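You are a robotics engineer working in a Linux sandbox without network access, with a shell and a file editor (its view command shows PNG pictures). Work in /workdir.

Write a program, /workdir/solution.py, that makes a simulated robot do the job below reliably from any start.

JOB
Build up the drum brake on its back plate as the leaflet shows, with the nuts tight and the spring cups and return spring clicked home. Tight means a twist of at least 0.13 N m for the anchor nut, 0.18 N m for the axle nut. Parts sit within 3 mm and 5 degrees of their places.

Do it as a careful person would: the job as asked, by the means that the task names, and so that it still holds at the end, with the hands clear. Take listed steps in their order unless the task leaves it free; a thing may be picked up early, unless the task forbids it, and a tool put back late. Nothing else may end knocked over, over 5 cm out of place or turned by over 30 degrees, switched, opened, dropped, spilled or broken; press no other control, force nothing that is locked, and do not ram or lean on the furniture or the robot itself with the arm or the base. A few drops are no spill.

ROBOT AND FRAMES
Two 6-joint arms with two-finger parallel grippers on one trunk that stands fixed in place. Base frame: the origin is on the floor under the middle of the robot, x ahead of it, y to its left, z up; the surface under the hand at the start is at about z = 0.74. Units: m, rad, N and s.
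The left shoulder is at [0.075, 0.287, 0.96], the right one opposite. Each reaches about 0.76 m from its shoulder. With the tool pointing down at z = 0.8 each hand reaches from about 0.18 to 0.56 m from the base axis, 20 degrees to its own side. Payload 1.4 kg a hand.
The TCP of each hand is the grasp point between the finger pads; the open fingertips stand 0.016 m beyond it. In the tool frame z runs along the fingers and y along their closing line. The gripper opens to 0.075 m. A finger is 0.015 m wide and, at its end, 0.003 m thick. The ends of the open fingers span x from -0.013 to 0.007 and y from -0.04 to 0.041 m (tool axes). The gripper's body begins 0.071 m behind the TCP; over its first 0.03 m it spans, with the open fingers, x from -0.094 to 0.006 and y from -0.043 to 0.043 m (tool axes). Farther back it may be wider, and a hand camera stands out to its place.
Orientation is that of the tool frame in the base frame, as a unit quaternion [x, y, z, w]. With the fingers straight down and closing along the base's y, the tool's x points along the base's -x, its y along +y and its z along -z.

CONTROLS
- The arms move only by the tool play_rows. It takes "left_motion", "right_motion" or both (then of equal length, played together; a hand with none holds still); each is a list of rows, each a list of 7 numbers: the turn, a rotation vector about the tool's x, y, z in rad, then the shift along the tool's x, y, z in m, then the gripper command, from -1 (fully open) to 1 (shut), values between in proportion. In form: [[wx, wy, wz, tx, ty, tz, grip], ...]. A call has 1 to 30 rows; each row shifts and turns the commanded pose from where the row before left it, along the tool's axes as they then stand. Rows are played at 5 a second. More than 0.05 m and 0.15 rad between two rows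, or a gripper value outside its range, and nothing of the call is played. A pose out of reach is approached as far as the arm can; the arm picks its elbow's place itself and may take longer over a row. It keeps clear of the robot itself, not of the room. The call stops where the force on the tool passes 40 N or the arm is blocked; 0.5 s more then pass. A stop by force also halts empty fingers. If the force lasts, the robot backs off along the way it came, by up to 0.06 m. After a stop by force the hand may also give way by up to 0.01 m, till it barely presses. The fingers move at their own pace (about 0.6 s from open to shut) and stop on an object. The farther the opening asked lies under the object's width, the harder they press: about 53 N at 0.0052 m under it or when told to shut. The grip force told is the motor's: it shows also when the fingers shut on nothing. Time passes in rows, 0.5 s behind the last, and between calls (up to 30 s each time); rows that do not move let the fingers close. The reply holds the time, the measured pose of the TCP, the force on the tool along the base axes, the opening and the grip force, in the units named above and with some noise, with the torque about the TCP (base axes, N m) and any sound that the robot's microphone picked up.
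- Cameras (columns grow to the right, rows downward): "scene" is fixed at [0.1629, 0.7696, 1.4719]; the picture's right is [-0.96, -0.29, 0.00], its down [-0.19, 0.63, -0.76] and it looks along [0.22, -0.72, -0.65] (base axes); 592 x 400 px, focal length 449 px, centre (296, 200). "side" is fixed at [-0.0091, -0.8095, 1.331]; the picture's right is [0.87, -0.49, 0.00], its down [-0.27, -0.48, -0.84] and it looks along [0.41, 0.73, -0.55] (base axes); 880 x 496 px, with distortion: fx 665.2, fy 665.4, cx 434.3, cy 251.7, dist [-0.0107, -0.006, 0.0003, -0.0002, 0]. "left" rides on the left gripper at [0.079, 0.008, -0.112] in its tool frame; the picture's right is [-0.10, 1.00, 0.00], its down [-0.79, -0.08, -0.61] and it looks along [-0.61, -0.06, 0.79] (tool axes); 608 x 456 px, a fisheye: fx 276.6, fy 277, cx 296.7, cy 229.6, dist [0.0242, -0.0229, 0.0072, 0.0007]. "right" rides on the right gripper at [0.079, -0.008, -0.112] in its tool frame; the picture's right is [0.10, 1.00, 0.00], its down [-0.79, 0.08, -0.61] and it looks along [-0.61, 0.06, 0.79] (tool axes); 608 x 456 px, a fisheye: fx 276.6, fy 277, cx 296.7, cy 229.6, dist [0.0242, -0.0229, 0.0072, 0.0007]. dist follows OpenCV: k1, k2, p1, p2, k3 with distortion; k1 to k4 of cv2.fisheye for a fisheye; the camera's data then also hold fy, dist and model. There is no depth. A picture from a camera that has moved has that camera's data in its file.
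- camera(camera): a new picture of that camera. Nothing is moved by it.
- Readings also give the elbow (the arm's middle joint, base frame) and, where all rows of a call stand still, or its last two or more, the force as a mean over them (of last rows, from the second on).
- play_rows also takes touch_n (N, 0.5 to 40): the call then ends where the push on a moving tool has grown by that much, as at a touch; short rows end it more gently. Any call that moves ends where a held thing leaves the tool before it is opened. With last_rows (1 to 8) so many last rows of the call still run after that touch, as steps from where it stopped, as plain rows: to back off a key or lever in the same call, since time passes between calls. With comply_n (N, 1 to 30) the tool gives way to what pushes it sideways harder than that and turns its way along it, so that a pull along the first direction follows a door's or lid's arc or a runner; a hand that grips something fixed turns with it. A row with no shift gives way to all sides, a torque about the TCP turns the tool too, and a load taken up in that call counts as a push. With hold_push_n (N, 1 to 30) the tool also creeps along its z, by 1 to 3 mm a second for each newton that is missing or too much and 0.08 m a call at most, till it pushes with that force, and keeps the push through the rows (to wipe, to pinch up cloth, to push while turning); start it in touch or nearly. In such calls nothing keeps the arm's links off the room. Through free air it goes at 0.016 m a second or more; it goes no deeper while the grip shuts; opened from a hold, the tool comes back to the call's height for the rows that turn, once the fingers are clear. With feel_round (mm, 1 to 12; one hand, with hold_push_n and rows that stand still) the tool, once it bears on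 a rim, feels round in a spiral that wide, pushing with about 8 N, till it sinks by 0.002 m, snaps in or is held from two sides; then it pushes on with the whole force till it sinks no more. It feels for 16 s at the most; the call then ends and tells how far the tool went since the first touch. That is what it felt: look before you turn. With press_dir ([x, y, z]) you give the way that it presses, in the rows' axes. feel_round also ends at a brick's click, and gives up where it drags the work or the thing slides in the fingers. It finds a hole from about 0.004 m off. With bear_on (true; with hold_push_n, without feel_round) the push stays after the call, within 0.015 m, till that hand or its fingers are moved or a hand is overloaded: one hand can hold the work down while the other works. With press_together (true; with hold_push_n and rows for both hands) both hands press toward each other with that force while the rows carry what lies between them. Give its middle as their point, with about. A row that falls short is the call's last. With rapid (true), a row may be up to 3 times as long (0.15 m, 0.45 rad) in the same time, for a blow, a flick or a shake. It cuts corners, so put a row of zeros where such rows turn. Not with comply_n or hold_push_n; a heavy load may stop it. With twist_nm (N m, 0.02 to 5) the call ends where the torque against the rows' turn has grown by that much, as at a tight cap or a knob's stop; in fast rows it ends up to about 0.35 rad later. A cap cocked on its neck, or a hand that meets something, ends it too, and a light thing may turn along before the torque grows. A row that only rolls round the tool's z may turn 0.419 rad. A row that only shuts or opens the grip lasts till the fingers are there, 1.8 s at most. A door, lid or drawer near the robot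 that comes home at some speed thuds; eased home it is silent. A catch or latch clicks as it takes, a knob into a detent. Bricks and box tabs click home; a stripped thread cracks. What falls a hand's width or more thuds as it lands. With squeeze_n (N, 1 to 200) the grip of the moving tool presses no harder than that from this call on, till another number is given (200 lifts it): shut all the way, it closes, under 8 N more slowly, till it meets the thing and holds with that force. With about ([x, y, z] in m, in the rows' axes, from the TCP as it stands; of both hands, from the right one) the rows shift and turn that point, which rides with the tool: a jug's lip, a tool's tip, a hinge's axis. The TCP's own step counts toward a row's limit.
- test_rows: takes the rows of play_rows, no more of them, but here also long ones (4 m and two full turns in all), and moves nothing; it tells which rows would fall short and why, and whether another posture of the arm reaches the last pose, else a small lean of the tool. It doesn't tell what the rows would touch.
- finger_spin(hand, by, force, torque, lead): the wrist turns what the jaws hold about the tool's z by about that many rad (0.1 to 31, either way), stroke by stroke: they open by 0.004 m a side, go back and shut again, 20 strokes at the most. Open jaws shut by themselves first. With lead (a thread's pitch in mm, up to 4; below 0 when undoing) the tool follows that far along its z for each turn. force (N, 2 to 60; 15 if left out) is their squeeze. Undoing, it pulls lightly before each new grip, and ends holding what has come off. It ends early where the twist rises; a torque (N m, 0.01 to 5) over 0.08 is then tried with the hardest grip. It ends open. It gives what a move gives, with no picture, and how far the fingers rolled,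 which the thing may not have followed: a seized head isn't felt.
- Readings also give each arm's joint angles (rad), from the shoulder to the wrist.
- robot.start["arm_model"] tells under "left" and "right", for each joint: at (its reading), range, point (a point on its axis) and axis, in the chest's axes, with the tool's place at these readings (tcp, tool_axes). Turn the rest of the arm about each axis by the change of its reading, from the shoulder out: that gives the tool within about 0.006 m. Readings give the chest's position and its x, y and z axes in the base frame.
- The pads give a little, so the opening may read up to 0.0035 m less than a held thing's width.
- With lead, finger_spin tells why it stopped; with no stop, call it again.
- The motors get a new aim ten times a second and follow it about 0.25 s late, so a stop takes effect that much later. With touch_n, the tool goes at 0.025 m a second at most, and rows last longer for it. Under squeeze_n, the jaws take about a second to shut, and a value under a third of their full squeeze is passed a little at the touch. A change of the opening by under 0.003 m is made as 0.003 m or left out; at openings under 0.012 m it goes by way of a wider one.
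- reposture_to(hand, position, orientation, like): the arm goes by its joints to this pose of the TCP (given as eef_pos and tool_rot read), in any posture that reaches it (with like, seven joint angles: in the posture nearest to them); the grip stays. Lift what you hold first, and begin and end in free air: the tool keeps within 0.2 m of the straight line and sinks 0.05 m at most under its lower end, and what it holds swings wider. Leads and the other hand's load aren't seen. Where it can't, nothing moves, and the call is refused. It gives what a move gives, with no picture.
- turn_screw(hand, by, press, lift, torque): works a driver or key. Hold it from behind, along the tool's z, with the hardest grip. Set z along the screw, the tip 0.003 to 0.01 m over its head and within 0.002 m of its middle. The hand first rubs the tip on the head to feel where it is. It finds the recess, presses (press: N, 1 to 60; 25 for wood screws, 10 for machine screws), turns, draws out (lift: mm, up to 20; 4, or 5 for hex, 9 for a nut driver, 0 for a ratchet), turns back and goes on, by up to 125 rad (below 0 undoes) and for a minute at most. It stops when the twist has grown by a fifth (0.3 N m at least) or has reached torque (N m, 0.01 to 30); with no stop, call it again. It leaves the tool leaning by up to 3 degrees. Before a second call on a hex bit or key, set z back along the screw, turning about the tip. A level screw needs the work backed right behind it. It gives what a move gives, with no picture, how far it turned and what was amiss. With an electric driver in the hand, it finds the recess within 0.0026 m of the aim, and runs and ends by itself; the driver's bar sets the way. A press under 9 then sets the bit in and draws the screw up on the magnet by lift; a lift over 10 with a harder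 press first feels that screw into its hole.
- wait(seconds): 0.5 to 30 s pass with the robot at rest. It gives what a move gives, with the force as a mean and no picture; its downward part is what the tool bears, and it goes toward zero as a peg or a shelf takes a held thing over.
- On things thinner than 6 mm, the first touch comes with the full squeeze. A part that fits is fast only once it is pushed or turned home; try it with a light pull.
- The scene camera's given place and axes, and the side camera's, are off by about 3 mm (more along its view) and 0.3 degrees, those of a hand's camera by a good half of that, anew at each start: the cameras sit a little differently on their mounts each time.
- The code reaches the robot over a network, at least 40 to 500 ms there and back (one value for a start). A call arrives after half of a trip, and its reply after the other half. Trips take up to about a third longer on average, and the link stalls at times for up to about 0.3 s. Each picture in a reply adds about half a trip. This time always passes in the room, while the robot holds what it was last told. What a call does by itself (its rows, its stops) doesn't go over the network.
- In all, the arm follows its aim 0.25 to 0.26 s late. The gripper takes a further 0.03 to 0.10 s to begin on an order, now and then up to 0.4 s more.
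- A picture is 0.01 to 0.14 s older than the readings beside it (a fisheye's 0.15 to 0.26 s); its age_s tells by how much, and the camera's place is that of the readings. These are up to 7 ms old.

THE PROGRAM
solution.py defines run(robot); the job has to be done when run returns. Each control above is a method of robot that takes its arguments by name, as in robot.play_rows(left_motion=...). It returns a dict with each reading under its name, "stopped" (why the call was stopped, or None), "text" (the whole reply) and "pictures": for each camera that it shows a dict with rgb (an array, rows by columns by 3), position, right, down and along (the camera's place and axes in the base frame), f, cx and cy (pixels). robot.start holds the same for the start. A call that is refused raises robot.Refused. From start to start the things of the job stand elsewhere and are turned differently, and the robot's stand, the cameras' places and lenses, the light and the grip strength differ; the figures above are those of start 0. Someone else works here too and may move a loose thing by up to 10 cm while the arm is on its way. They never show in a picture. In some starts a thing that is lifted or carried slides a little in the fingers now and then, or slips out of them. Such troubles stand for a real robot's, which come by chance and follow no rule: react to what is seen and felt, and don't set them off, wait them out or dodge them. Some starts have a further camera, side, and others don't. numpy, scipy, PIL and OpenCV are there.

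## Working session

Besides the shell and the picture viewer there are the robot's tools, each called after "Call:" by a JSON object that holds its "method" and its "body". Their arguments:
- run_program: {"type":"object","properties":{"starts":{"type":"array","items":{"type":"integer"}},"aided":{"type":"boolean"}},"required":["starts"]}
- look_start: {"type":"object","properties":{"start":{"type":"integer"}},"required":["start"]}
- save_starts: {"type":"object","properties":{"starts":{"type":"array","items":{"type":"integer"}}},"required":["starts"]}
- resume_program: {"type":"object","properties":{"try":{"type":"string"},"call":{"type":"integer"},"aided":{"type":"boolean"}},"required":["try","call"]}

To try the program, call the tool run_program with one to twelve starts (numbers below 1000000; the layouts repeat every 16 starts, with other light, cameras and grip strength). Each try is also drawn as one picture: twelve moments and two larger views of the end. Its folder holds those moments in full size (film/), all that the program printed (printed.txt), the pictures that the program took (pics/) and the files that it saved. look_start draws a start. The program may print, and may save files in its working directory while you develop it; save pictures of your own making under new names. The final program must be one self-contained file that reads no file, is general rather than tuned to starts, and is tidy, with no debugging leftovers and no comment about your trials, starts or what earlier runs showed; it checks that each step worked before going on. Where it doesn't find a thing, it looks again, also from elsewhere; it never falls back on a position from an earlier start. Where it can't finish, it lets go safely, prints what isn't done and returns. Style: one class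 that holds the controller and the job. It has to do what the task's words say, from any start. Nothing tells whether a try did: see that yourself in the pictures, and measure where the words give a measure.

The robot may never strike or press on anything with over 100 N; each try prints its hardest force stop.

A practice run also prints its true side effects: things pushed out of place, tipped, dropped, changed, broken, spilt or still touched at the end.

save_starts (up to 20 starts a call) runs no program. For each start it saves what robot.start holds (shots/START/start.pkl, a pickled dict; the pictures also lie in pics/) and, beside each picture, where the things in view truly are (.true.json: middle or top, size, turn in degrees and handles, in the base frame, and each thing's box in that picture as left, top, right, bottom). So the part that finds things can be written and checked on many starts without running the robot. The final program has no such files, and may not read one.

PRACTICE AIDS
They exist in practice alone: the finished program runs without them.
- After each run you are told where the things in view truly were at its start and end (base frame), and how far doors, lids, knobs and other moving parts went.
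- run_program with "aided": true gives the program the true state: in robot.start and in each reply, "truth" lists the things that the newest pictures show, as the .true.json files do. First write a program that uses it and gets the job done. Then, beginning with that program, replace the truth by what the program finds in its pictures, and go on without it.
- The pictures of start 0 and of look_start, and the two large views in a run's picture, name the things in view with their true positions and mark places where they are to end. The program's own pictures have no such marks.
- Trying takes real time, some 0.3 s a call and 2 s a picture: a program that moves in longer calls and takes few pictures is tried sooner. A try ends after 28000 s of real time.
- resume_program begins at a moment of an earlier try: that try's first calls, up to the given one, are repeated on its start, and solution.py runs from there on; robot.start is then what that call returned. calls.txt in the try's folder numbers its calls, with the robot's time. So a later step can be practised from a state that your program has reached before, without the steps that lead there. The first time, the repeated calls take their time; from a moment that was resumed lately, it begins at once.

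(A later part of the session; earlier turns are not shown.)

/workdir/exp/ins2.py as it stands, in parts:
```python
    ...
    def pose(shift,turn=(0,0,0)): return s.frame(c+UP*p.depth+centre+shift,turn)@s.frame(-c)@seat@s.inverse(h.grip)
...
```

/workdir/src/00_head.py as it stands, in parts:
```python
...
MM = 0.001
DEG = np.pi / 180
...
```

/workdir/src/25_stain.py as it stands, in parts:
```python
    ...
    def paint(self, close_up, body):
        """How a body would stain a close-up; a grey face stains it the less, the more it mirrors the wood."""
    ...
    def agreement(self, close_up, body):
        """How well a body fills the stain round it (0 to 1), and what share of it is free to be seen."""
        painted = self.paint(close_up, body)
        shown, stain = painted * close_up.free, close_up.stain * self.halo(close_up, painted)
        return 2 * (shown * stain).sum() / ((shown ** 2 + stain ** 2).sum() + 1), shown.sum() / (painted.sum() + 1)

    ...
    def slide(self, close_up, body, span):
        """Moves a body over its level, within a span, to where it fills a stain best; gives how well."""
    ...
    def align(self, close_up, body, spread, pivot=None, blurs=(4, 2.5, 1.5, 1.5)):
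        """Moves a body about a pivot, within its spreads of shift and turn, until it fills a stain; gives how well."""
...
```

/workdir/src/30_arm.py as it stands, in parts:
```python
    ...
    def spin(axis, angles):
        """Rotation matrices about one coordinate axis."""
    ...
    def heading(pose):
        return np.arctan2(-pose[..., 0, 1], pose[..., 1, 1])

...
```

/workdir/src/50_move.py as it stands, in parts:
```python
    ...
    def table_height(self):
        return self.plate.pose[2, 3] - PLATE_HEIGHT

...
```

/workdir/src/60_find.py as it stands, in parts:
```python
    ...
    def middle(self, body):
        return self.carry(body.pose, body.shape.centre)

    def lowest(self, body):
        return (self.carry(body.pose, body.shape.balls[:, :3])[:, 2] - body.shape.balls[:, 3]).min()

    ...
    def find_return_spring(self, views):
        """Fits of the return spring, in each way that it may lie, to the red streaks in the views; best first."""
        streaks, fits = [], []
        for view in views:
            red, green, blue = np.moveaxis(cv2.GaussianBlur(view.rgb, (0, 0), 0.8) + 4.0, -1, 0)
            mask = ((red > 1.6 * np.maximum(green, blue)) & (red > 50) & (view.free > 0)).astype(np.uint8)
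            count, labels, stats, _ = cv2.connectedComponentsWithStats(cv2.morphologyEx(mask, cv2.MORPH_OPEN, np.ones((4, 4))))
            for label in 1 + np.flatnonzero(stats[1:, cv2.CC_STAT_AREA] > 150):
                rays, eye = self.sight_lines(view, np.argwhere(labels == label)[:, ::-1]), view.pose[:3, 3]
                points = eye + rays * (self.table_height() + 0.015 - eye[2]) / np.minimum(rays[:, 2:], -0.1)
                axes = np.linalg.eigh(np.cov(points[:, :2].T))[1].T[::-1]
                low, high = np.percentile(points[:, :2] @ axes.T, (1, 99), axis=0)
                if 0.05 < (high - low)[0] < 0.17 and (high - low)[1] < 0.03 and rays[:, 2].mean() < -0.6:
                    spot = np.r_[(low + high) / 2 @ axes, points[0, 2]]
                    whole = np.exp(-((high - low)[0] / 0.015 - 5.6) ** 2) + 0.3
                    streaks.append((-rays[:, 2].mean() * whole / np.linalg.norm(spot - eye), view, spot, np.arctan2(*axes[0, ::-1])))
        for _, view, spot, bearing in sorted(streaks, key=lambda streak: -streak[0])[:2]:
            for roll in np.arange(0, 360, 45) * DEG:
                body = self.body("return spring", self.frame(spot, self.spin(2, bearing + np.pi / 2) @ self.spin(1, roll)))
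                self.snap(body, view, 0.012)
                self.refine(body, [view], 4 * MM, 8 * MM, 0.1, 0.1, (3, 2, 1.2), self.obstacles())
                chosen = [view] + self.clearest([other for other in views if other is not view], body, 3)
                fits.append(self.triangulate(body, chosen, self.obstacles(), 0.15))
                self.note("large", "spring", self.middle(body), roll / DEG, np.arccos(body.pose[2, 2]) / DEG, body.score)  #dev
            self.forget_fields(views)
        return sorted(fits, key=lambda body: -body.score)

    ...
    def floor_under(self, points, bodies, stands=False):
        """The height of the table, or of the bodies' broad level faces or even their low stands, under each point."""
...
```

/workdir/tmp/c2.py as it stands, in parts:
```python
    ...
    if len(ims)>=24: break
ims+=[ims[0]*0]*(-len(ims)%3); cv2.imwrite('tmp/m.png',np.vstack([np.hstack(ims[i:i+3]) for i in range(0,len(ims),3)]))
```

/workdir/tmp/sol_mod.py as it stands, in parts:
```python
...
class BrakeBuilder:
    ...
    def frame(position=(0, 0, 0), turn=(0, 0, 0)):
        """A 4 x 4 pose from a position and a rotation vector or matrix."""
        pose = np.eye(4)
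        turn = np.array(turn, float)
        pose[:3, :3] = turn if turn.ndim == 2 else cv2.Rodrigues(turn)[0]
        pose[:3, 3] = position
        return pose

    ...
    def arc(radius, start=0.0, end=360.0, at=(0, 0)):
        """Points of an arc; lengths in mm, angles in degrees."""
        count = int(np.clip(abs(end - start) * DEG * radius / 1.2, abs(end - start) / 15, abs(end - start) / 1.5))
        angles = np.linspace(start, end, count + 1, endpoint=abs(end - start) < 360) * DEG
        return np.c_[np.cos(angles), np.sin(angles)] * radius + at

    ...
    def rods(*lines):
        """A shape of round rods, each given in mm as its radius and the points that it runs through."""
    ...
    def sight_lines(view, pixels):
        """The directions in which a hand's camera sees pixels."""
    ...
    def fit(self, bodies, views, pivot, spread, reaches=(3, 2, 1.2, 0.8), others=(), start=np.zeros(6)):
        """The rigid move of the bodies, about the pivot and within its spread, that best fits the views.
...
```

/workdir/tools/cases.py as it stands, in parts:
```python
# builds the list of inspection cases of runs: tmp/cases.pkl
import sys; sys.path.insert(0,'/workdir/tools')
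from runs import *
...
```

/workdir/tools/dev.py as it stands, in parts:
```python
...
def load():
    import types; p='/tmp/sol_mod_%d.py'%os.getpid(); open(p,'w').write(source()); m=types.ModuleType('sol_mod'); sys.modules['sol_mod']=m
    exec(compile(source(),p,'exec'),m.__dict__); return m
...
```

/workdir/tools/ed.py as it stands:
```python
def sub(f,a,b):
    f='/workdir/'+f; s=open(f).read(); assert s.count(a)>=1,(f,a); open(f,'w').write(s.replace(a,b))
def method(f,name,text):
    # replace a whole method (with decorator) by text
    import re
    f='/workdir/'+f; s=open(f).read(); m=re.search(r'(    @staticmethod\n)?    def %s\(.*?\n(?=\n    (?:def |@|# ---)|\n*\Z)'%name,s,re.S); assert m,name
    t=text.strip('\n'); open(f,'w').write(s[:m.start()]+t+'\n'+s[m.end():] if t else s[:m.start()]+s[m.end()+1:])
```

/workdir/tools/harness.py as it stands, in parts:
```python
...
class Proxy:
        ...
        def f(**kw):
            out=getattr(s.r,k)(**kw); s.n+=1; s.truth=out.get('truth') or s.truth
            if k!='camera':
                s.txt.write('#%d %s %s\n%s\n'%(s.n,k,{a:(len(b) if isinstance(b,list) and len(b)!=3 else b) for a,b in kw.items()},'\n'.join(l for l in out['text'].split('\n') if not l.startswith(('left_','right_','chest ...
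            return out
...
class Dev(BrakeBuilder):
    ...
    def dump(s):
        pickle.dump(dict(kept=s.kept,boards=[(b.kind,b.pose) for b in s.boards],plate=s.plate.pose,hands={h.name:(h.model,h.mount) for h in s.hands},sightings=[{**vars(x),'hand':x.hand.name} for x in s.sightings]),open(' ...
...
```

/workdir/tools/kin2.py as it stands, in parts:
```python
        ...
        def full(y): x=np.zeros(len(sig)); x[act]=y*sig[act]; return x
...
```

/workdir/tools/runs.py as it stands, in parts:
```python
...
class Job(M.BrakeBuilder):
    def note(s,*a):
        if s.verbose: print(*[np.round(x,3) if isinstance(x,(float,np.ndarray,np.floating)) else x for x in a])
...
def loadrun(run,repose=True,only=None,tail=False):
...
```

```bash
cd /workdir; export OMP_NUM_THREADS=1 OPENBLAS_NUM_THREADS=1; python - <<'E'
import sys; sys.path.insert(0,'tools')
from ed import *
method('src/60_find.py','find_return_spring','''
    def red_streaks(self, views):
        """The long red streaks in the views, the clearest first: view, place and bearing."""
        streaks = []
        for view in views:
            red, green, blue = np.moveaxis(cv2.GaussianBlur(view.rgb, (0, 0), 0.8) + 4.0, -1, 0)
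            mask = ((red > 1.7 * np.maximum(green, blue)) & (red > 40) & (view.free > 0)).astype(np.uint8)
            mask = cv2.morphologyEx(cv2.morphologyEx(mask, cv2.MORPH_CLOSE, np.ones((3, 3))), cv2.MORPH_OPEN, np.ones((6, 6)))
            _, labels, stats, _ = cv2.connectedComponentsWithStats(mask)
            for label in 1 + np.flatnonzero(stats[1:, cv2.CC_STAT_AREA] > 150):
                rays, eye = self.sight_lines(view, np.argwhere(labels == label)[:, ::-1]), view.pose[:3, 3]
                height = self.table_height() + 0.015
                for _ in range(2):
                    points = eye + rays * (height - eye[2]) / np.minimum(rays[:, 2:], -0.1)
                    height = self.floor_under(points.mean(0)[None], [self.plate, *self.boards, *self.mounted])[0] + 8 * MM
                axes = np.linalg.eigh(np.cov(points[:, :2].T))[1].T[::-1]
                low, high = np.percentile(points[:, :2] @ axes.T, (1, 99), axis=0)
                if 0.04 < (high - low)[0] < 0.17 and (high - low)[1] < 0.035 and rays[:, 2].mean() < -0.5:
                    spot = np.r_[(low + high) / 2 @ axes, points[0, 2]]
                    whole = np.exp(-((high - low)[0] / 0.015 - 5.5) ** 2) + 0.3
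                    streaks.append((-rays[:, 2].mean() * whole / np.linalg.norm(spot - eye), view, spot, np.arctan2(*axes[0, ::-1])))
        return [streak[1:] for streak in sorted(streaks, key=lambda streak: -streak[0])]

    def find_return_spring(self, views):
        """Fits of the return spring to the clearest red streaks in the views, in the roll that suits them all; best first."""
        fits = []
        for view, spot, bearing in self.red_streaks(views)[:2]:
            close_up, row = self.close_up(view, spot, "red", 0.105), []
            body = self.body("return spring", self.frame(spot, self.spin(2, bearing + np.pi / 2)))
            self.slide(close_up, body, 0.03)
            self.align(close_up, body, (0.01, 0.01, 0.02, 0, 0, 0.1), blurs=(6, 4, 3, 2))
            for roll in np.arange(0, 360, 45) * DEG:
                row.append(self.body(body.kind, body.pose @ self.frame(turn=Y * roll)))
                row[-1].score = self.align(close_up, row[-1], (0.004, 0.004, 0.012, 0.2, 0.2, 0.1), blurs=(3, 2.5, 2, 1.5, 1.2)) - 0.45
                row[-1].score *= min(self.agreement(close_up, row[-1])[1] / 0.9, 1)
            self.note("spring", np.array([fit.score for fit in row]), np.array([np.arccos(fit.pose[2, 2]) / DEG for fit in row]).round())  #dev
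            fits.append(max(row, key=lambda fit: fit.score))
        return sorted(fits, key=lambda body: -body.score)
''')
E
cat > tmp/c9.py <<'E'
import sys; sys.path.insert(0,'/workdir/tools')
from cases import *
import time
C=pickle.load(open('tmp/cases.pkl','rb')); seen=set(); ims=[]; out=[]
for i,c in enumerate(C):
    if c['kind']!='return spring': continue
    key=(c['run'],tuple(np.round(c['point'][:2]/.05)))
    if key in seen: continue
    seen.add(key)
    J,V,T=loadrun(c['run'],repose=False,only=lambda k:k['n'] in c['ns']); J.mounted=[J.body(*m) for m in V[0].mounted]; row=[]
    J.verbose=len(sys.argv)>1
    for v in (V*2)[:2]:
        t0=time.time(); f=J.find_return_spring([v])
        if not f: print(i,'none'); row.append(np.zeros((221,221,3),np.uint8)); continue
        b=f[0]; y=b.pose[:3,1]*np.sign(b.pose[1,1]); side=np.cross(y,[0,0,1])
        print(i,c['run'][-2:],'%.3f'%b.score,np.round(b.pose[:3,3]/MM,1),'yaw %.1f pitch %.1f roll %.0f low %.1f t %.2f'%(np.arctan2(y[0],y[1])/DEG,np.arcsin(y[2])/DEG,np.arctan2(b.pose[:3,2]@side,b.pose[2,2])/DEG,(J.lowest(b)-J.table_height())/MM,time.time()-t0))
        cu=J.close_up(v,J.middle(b),'red',.09); p=J.paint(cu,b); out.append((cu,b.pose))
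        im=cv2.resize((np.dstack([(1-cu.free)*.4,p,cu.stain])*255).astype(np.uint8),(221,221)); cv2.putText(im,str(i),(2,12),0,.4,(255,255,255),1); row.append(im)
    ims.append(np.hstack(row))
pickle.dump([(vars(a),b) for a,b in out],open('tmp/c9.pkl','wb'))
ims+=[ims[0]*0]*(-len(ims)%4); cv2.imwrite('tmp/m.png',np.vstack([np.hstack(ims[i:i+4]) for i in range(0,len(ims),4)]))
E
python tmp/c9.py
```

```text
45 64 0.499 [231.2 110.6 755.2] yaw -11.8 pitch 1.0 roll 151 low 4.9 t 0.26
45 64 0.512 [232.6 113.3 759.2] yaw -11.6 pitch -1.5 roll -159 low 8.5 t 0.24
68 65 0.503 [341.  289.7 760.4] yaw 57.9 pitch 1.7 roll 93 low 11.2 t 0.21
68 65 0.497 [339.9 289.4 760.9] yaw 57.6 pitch 1.8 roll 107 low 10.5 t 0.21
69 65 0.511 [322.6 256.2 772.3] yaw -1.5 pitch 2.6 roll 155 low 20.5 t 0.22
69 65 0.510 [323.5 255.7 771.9] yaw -1.3 pitch 4.3 roll -4 low 22.2 t 0.21
73 65 0.515 [323.2 251.7 773.3] yaw -0.7 pitch 2.1 roll 157 low 22.2 t 0.22
73 65 0.514 [324.2 252.5 770.5] yaw -0.5 pitch 3.5 roll -2 low 21.3 t 0.23
105 66 0.512 [269.5 353.  754.6] yaw -4.3 pitch 3.6 roll -143 low -0.6 t 0.22
105 66 0.512 [268.4 355.  755. ] yaw -2.8 pitch -2.3 roll -144 low 1.4 t 0.21
107 66 0.517 [314.6 255.4 775.9] yaw 0.2 pitch 1.5 roll 152 low 23.5 t 0.21
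107 66 0.522 [315.6 256.7 774.1] yaw 1.6 pitch -3.6 roll 167 low 19.8 t 0.22
142 67 0.528 [283.8 339.8 754.7] yaw 12.0 pitch 3.2 roll -179 low 2.8 t 0.21
142 67 0.513 [283.7 340.5 756.3] yaw 12.7 pitch -0.3 roll 178 low 8.2 t 0.21
146 67 0.509 [317.3 206.  766.8] yaw -0.4 pitch 0.3 roll -2 low 19.1 t 0.20
146 67 0.519 [315.8 205.9 774.6] yaw 0.1 pitch -2.7 roll 174 low 23.1 t 0.21
194 68 0.507 [468.2 202.9 765. ] yaw -0.2 pitch 0.9 roll -2 low 17.3 t 0.19
194 68 0.517 [467.5 204.9 771.8] yaw 0.4 pitch -3.5 roll 164 low 19.0 t 0.20
196 68 0.509 [466.6 202.7 770.9] yaw -1.3 pitch 3.6 roll 143 low 17.2 t 0.20
196 68 0.463 [468.  202.7 767.3] yaw 0.4 pitch -3.0 roll 161 low 14.9 t 0.20
197 68 0.515 [ 455.1 -130.4  752.7] yaw 14.8 pitch 4.8 roll 151 low -2.4 t 0.20
197 68 0.510 [ 455.8 -128.3  748.7] yaw 15.5 pitch -0.6 roll 16 low 1.2 t 0.20
198 68 0.520 [ 455.1 -131.4  753.1] yaw 15.0 pitch 4.7 roll 153 low -1.8 t 0.19
198 68 0.507 [ 455.  -127.3  748.9] yaw 14.9 pitch 0.1 roll 15 low 1.7 t 0.20
235 69 0.520 [362.4 317.3 768.7] yaw -44.1 pitch 2.2 roll 174 low 18.1 t 0.20
235 69 0.497 [361.  321.3 771.8] yaw -43.6 pitch 1.1 roll -166 low 21.9 t 0.21
236 69 0.518 [367.2 203.8 774.8] yaw -2.4 pitch 0.3 roll 151 low 25.2 t 0.19
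236 69 0.521 [369.4 205.1 774.8] yaw -2.1 pitch -1.8 roll 173 low 24.6 t 0.18
269 70 0.495 [267.5 216.7 754.6] yaw 13.2 pitch 0.3 roll -139 low 4.6 t 0.19
269 70 0.519 [267.5 218.5 760.4] yaw 12.9 pitch 2.3 roll -134 low 8.0 t 0.19
270 70 0.492 [265.7 216.2 753.8] yaw 13.1 pitch 0.9 roll -160 low 3.7 t 0.21
270 70 0.513 [266.6 217.3 758.5] yaw 12.4 pitch 5.7 roll -50 low 7.3 t 0.23
302 71 0.516 [365.  203.6 773.9] yaw -0.6 pitch 2.1 roll 150 low 21.4 t 0.21
302 71 0.514 [366.  206.5 774.7] yaw 0.5 pitch -2.3 roll 164 low 22.5 t 0.21
344 72 0.510 [367.5 204.  765.6] yaw -0.9 pitch 1.2 roll -3 low 17.7 t 0.21
344 72 0.508 [366.6 205.3 774.3] yaw 0.1 pitch -1.5 roll 164 low 24.0 t 0.20
347 72 0.528 [ 359.3 -118.8  752.7] yaw -14.9 pitch 3.4 roll 134 low -1.0 t 0.21
347 72 0.513 [ 359.7 -119.3  748.3] yaw -14.2 pitch 1.1 roll 13 low 0.4 t 0.20
418 77 0.517 [417.8 255.3 770.4] yaw -1.7 pitch 4.1 roll 138 low 14.5 t 0.21
418 77 0.517 [417.2 256.8 772.5] yaw 0.6 pitch -2.4 roll 153 low 19.1 t 0.20
419 77 0.515 [416.4 255.8 773.1] yaw 0.0 pitch 2.3 roll 150 low 19.8 t 0.19
419 77 0.510 [416.4 257.4 773.6] yaw 1.0 pitch -2.3 roll 157 low 20.5 t 0.20
420 77 0.508 [404.6 -85.7 757.6] yaw -0.3 pitch 3.2 roll 148 low 3.1 t 0.20
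420 77 0.505 [403.5 -84.4 756.3] yaw -0.3 pitch 1.1 roll 130 low 4.2 t 0.20
421 77 0.511 [ 467.3 -347.6  760.1] yaw -0.0 pitch 2.2 roll -22 low 10.1 t 0.21
421 77 0.514 [ 466.1 -348.4  762.9] yaw 0.1 pitch 2.4 roll -22 low 12.8 t 0.20
```

View /workdir/tmp/m.png

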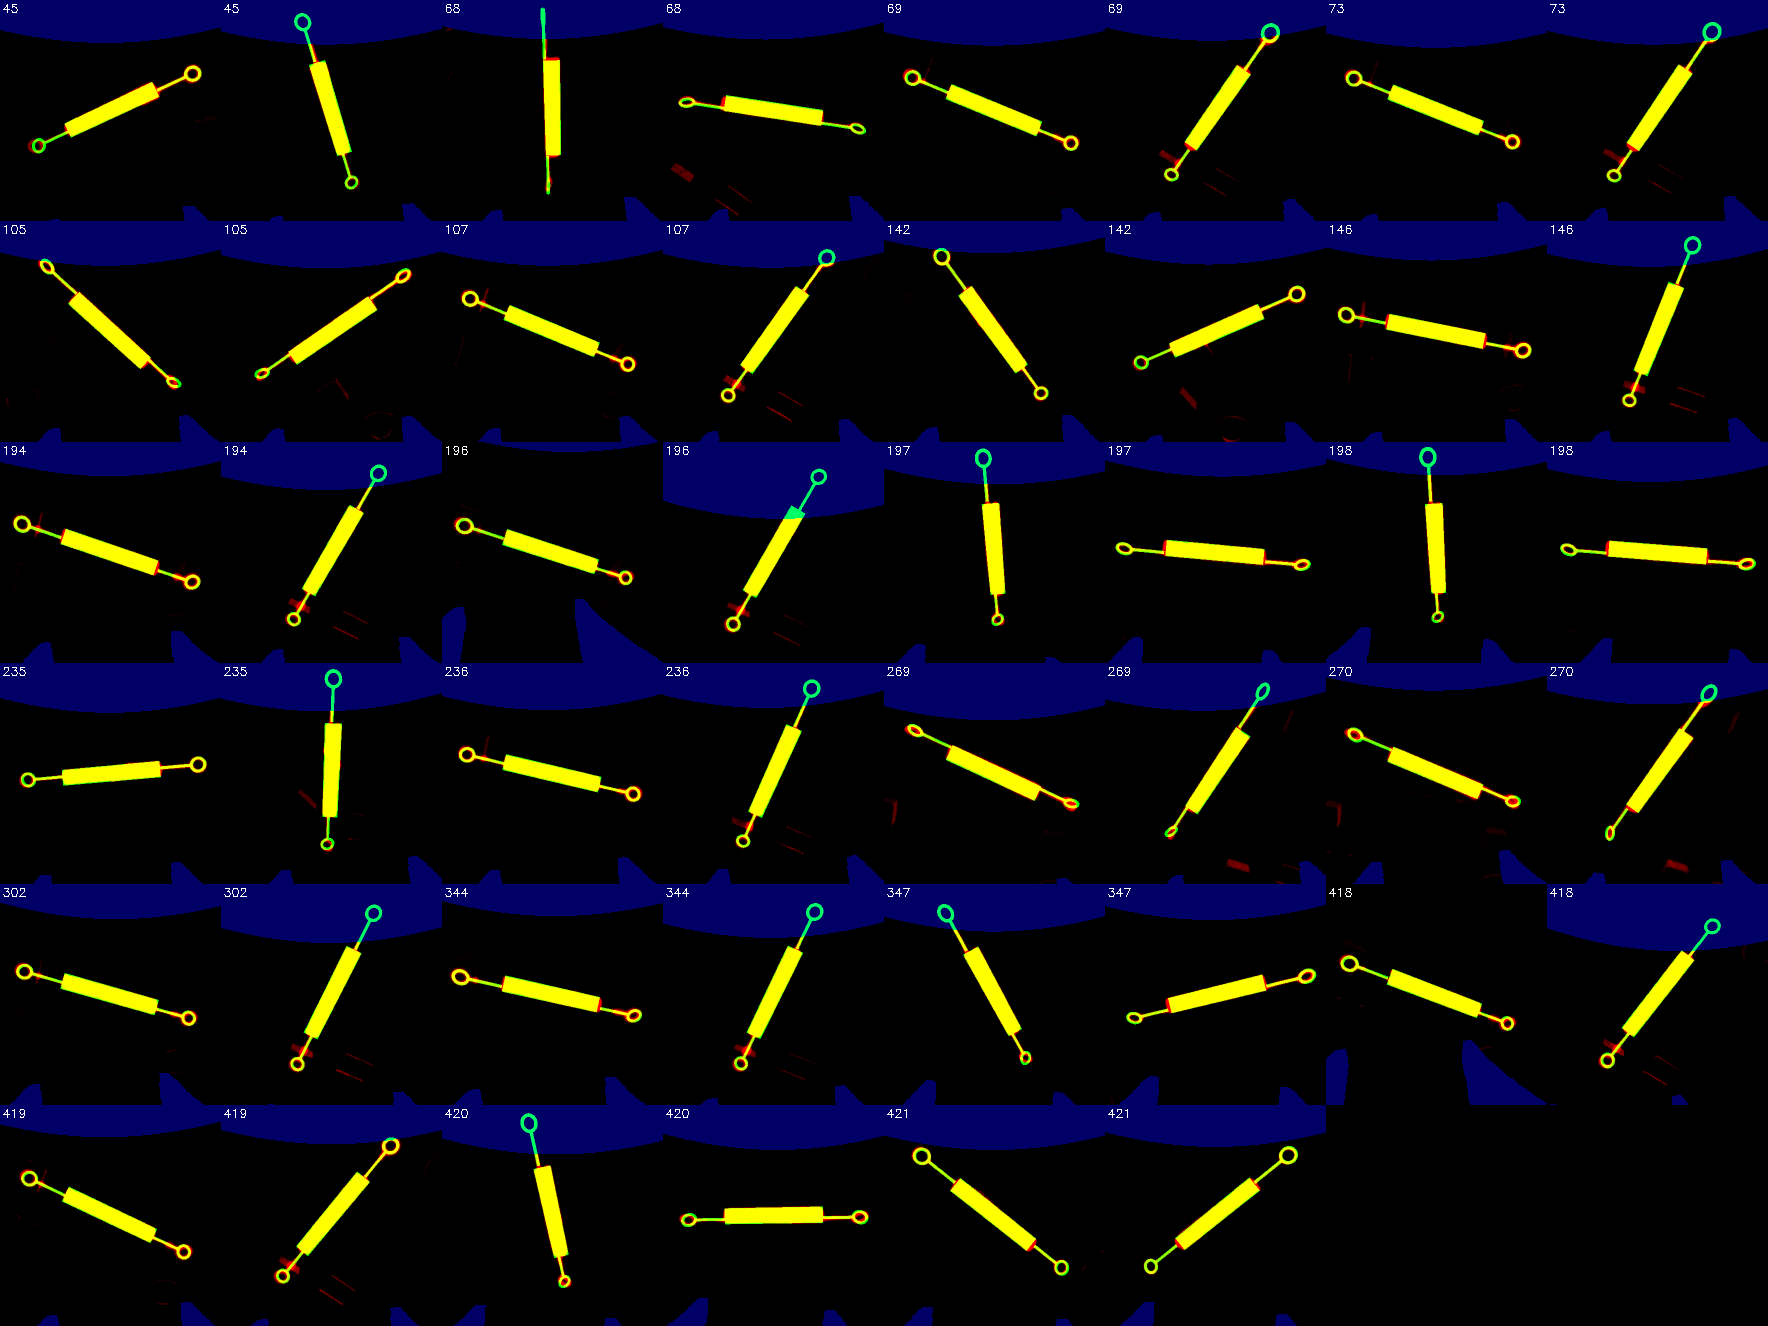

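```bash
cd /workdir; export OMP_NUM_THREADS=1 OPENBLAS_NUM_THREADS=1; cat > tmp/c10.py <<'E'
import sys; sys.path.insert(0,'/workdir/tools')
from cases import *
C=pickle.load(open('tmp/cases.pkl','rb')); D=[]
for i in (69,107,146,194,236,302,344,418,419):
    c=C[i]; J,V,T=loadrun(c['run'],repose=False,only=lambda k:k['n'] in c['ns'])
    for v in V:
        b=J.find_return_spring([v])[0]; yaw=J.heading(b.pose); cu=J.close_up(v,J.middle(b),'red',.085)
        b.pose=J.frame(np.r_[b.pose[:2,3],J.table_height()+.0237],(0,0,yaw)); J.slide(cu,b,.02); J.align(cu,b,(.004,.004,.01,.01,0,.1)); D.append((cu,b.pose.copy()))
def shape(p):
    half,rad,rr,rise,w,w2=p; reach=71.8
    ring=np.c_[J.arc(rr,0,359),np.full(len(J.arc(rr,0,359)),rise)]
    return J.rods((rad,[(0,-half,0),(0,half,0)]),*[(w2,[(0,half*s,rise),(0,(reach-rr)*s,rise)]) for s in(1,-1)],*[(w,ring+[0,reach*s,0]) for s in(1,-1)])
def ev(p,show=False):
    sh=shape(p); r=[]
    for k,(cu,pose) in enumerate(D):
        b=R(kind='return spring',shape=sh,pose=pose.copy()); r.append(J.align(cu,b,(.004,.004,.01,.02,.03,.1),blurs=(2,1.5,1.2)))
        if show: print(round(r[-1],3),round((b.pose[2,3]-J.table_height())/MM,1),end='; ')
    return np.mean(r)
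p=np.array([42,6.4,5.4,5.4,1.05,1.05]); best=ev(p); print(best)
for it in range(2):
  for k,st in enumerate((1,.25,.3,.6,.15,.15)):
    a,b=[ev(p+np.eye(6)[k]*st*s) for s in(-1,1)]; cur=2*best-a-b
    d=np.clip((b-a)/2/cur,-2,2) if cur>0 else np.sign(b-a); p[k]+=d*st; best=ev(p); print(k,np.round([a,b,best],4),p)
ev(p,True)
E
python tmp/c10.py
```

```text
0.97065616
0 [0.968 0.968 0.971] [41.993  6.4    5.4    5.4    1.05   1.05 ]
1 [0.969 0.967 0.971] [41.993  6.349  5.4    5.4    1.05   1.05 ]
2 [0.97  0.969 0.971] [41.993  6.349  5.39   5.4    1.05   1.05 ]
3 [0.972 0.969 0.973] [41.993  6.349  5.39   4.29   1.05   1.05 ]
4 [0.971 0.974 0.975] [41.993  6.349  5.39   4.29   1.35   1.05 ]
5 [0.974 0.975 0.975] [41.993  6.349  5.39   4.29   1.35   1.206]
0 [0.974 0.971 0.975] [41.755  6.349  5.39   4.29   1.35   1.206]
1 [0.973 0.971 0.975] [41.755  6.306  5.39   4.29   1.35   1.206]
2 [0.974 0.973 0.975] [41.755  6.306  5.376  4.29   1.35   1.206]
3 [0.975 0.974 0.975] [41.755  6.306  5.376  3.939  1.35   1.206]
4 [0.975 0.975 0.975] [41.755  6.306  5.376  3.939  1.327  1.206]
5 [0.975 0.975 0.975] [41.755  6.306  5.376  3.939  1.327  1.196]
0.974 23.3; 0.973 25.7; 0.978 26.3; 0.977 28.0; 0.974 24.8; 0.974 26.8; 0.97 23.1; 0.973 26.4; 0.982 24.8; 0.977 26.5; 0.978 24.6; 0.978 27.8; 0.973 24.1; 0.973 27.0; 0.972 23.6; 0.979 26.2; 0.975 24.2; 0.973 26.5; 
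```

```bash
cd /workdir; export OMP_NUM_THREADS=1 OPENBLAS_NUM_THREADS=1; cat > tmp/c11.py <<'E'
import sys; sys.path.insert(0,'/workdir/tools')
from cases import *
C=pickle.load(open('tmp/cases.pkl','rb')); D=[]
def shape(p):
    half,rad,rr,rise,w,w2=p; reach=71.8
    ring=np.c_[J.arc(rr,0,359),np.full(len(J.arc(rr,0,359)),rise)]
    return J.rods((rad,[(0,-half,0),(0,half,0)]),*[(w2,[(0,half*s,rise),(0,(reach-rr)*s,rise)]) for s in(1,-1)],*[(w,ring+[0,reach*s,0]) for s in(1,-1)])
for i in (45,68,105,142,197,235,269,347,420,421,69,146,302,418):
    c=C[i]; J,V,T=loadrun(c['run'],repose=False,only=lambda k:k['n'] in c['ns'])
    for rise in (3,4,5,6):
        J.shapes['return spring']=shape([41.9,6.35,5.4,rise,1.3,1.2]); s=''
        for v in V:
            b=J.find_return_spring([v])[0]; y=b.pose[:3,1]*np.sign(b.pose[1,1]); side=np.cross(y,[0,0,1])
            s+=' | %.3f roll %4.0f z %.1f'%(J.agreement(J.close_up(v,J.middle(b),'red',.085),b)[0],np.arctan2(b.pose[:3,2]@side,b.pose[2,2])/DEG,(b.pose[2,3]-J.table_height())/MM)
        print(i,rise,s)
E
python tmp/c11.py
```

```text
45 3  | 0.959 roll    5 z 10.7 | 0.977 roll   -3 z 14.6
45 4  | 0.957 roll    4 z 11.0 | 0.977 roll    2 z 17.9
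45 5  | 0.960 roll   -1 z 8.7 | 0.977 roll    1 z 16.2
45 6  | 0.953 roll   -0 z 10.0 | 0.976 roll    2 z 18.7
68 3  | 0.949 roll   94 z 14.7 | 0.952 roll   99 z 18.4
68 4  | 0.971 roll   87 z 17.0 | 0.970 roll  105 z 17.5
68 5  | 0.964 roll   92 z 13.5 | 0.961 roll  108 z 17.8
68 6  | 0.954 roll  137 z 15.0 | 0.944 roll  113 z 18.0
105 3  | 0.958 roll -128 z 8.7 | 0.966 roll  -76 z 10.5
105 4  | 0.974 roll  -73 z 6.8 | 0.983 roll  -73 z 9.5
105 5  | 0.968 roll  -62 z 6.2 | 0.973 roll  -69 z 9.8
105 6  | 0.950 roll  -53 z 5.3 | 0.957 roll  -52 z 7.4
142 3  | 0.971 roll  -33 z 7.9 | 0.969 roll  -32 z 8.8
142 4  | 0.968 roll  -31 z 7.7 | 0.969 roll  -29 z 8.0
142 5  | 0.963 roll  -26 z 6.1 | 0.969 roll  -24 z 7.7
142 6  | 0.958 roll  -23 z 4.7 | 0.968 roll  -24 z 6.4
197 3  | 0.972 roll   44 z 7.9 | 0.960 roll   27 z 7.6
197 4  | 0.971 roll  143 z 9.1 | 0.978 roll   22 z 7.0
197 5  | 0.968 roll  148 z 8.0 | 0.978 roll   18 z 6.1
197 6  | 0.968 roll  152 z 7.3 | 0.968 roll   13 z 5.3
235 3  | 0.975 roll  -34 z 20.7 | 0.953 roll  -89 z 22.4
235 4  | 0.973 roll  -31 z 20.2 | 0.973 roll  -36 z 23.5
235 5  | 0.973 roll  -27 z 19.4 | 0.965 roll  -11 z 25.2
235 6  | 0.973 roll  -25 z 18.9 | 0.958 roll  -30 z 22.3
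269 3  | 0.949 roll  -77 z 8.2 | 0.968 roll  -86 z 13.3
269 4  | 0.961 roll  -75 z 8.1 | 0.980 roll  -83 z 12.6
269 5  | 0.955 roll  -70 z 6.9 | 0.970 roll  -76 z 11.1
269 6  | 0.940 roll  -63 z 6.3 | 0.969 roll  -50 z 12.3
347 3  | 0.977 roll   44 z 7.2 | 0.964 roll   24 z 9.5
347 4  | 0.976 roll   38 z 6.5 | 0.982 roll   21 z 7.9
347 5  | 0.974 roll  131 z 7.3 | 0.980 roll   16 z 7.2
347 6  | 0.973 roll  135 z 6.4 | 0.972 roll   12 z 6.6
420 3  | 0.980 roll   39 z 14.0 | 0.965 roll   25 z 8.2
420 4  | 0.971 roll  141 z 11.8 | 0.978 roll   22 z 7.6
420 5  | 0.971 roll  146 z 11.8 | 0.972 roll   17 z 7.0
420 6  | 0.970 roll  150 z 12.2 | 0.966 roll   11 z 6.0
421 3  | 0.956 roll  -31 z 17.3 | 0.959 roll  -29 z 20.9
421 4  | 0.958 roll  -26 z 16.5 | 0.961 roll  -27 z 21.0
421 5  | 0.954 roll  -23 z 15.5 | 0.963 roll  -24 z 20.3
421 6  | 0.948 roll  -21 z 14.2 | 0.966 roll  -22 z 19.6
69 3  | 0.971 roll    4 z 24.8 | 0.974 roll    1 z 28.5
69 4  | 0.970 roll    1 z 23.9 | 0.974 roll   -2 z 27.8
69 5  | 0.970 roll   -2 z 22.9 | 0.972 roll   -2 z 28.7
69 6  | 0.971 roll   -4 z 22.6 | 0.971 roll   -4 z 25.3
146 3  | 0.970 roll    5 z 26.1 | 0.976 roll    1 z 28.8
146 4  | 0.970 roll    2 z 25.2 | 0.976 roll    0 z 28.0
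146 5  | 0.970 roll   -2 z 24.2 | 0.975 roll   -1 z 26.6
146 6  | 0.969 roll   -4 z 23.3 | 0.973 roll   -1 z 27.1
302 3  | 0.976 roll    6 z 25.4 | 0.980 roll    2 z 27.8
302 4  | 0.976 roll    2 z 24.6 | 0.979 roll    1 z 25.4
302 5  | 0.977 roll   -0 z 24.0 | 0.979 roll   -0 z 26.6
302 6  | 0.975 roll   -3 z 22.9 | 0.978 roll   -1 z 27.5
418 3  | 0.964 roll    6 z 22.2 | 0.977 roll    2 z 26.0
418 4  | 0.964 roll    3 z 21.5 | 0.977 roll   -0 z 26.6
418 5  | 0.961 roll   -1 z 20.4 | 0.977 roll   -2 z 25.3
418 6  | 0.958 roll   -4 z 19.7 | 0.978 roll   -4 z 25.1
```

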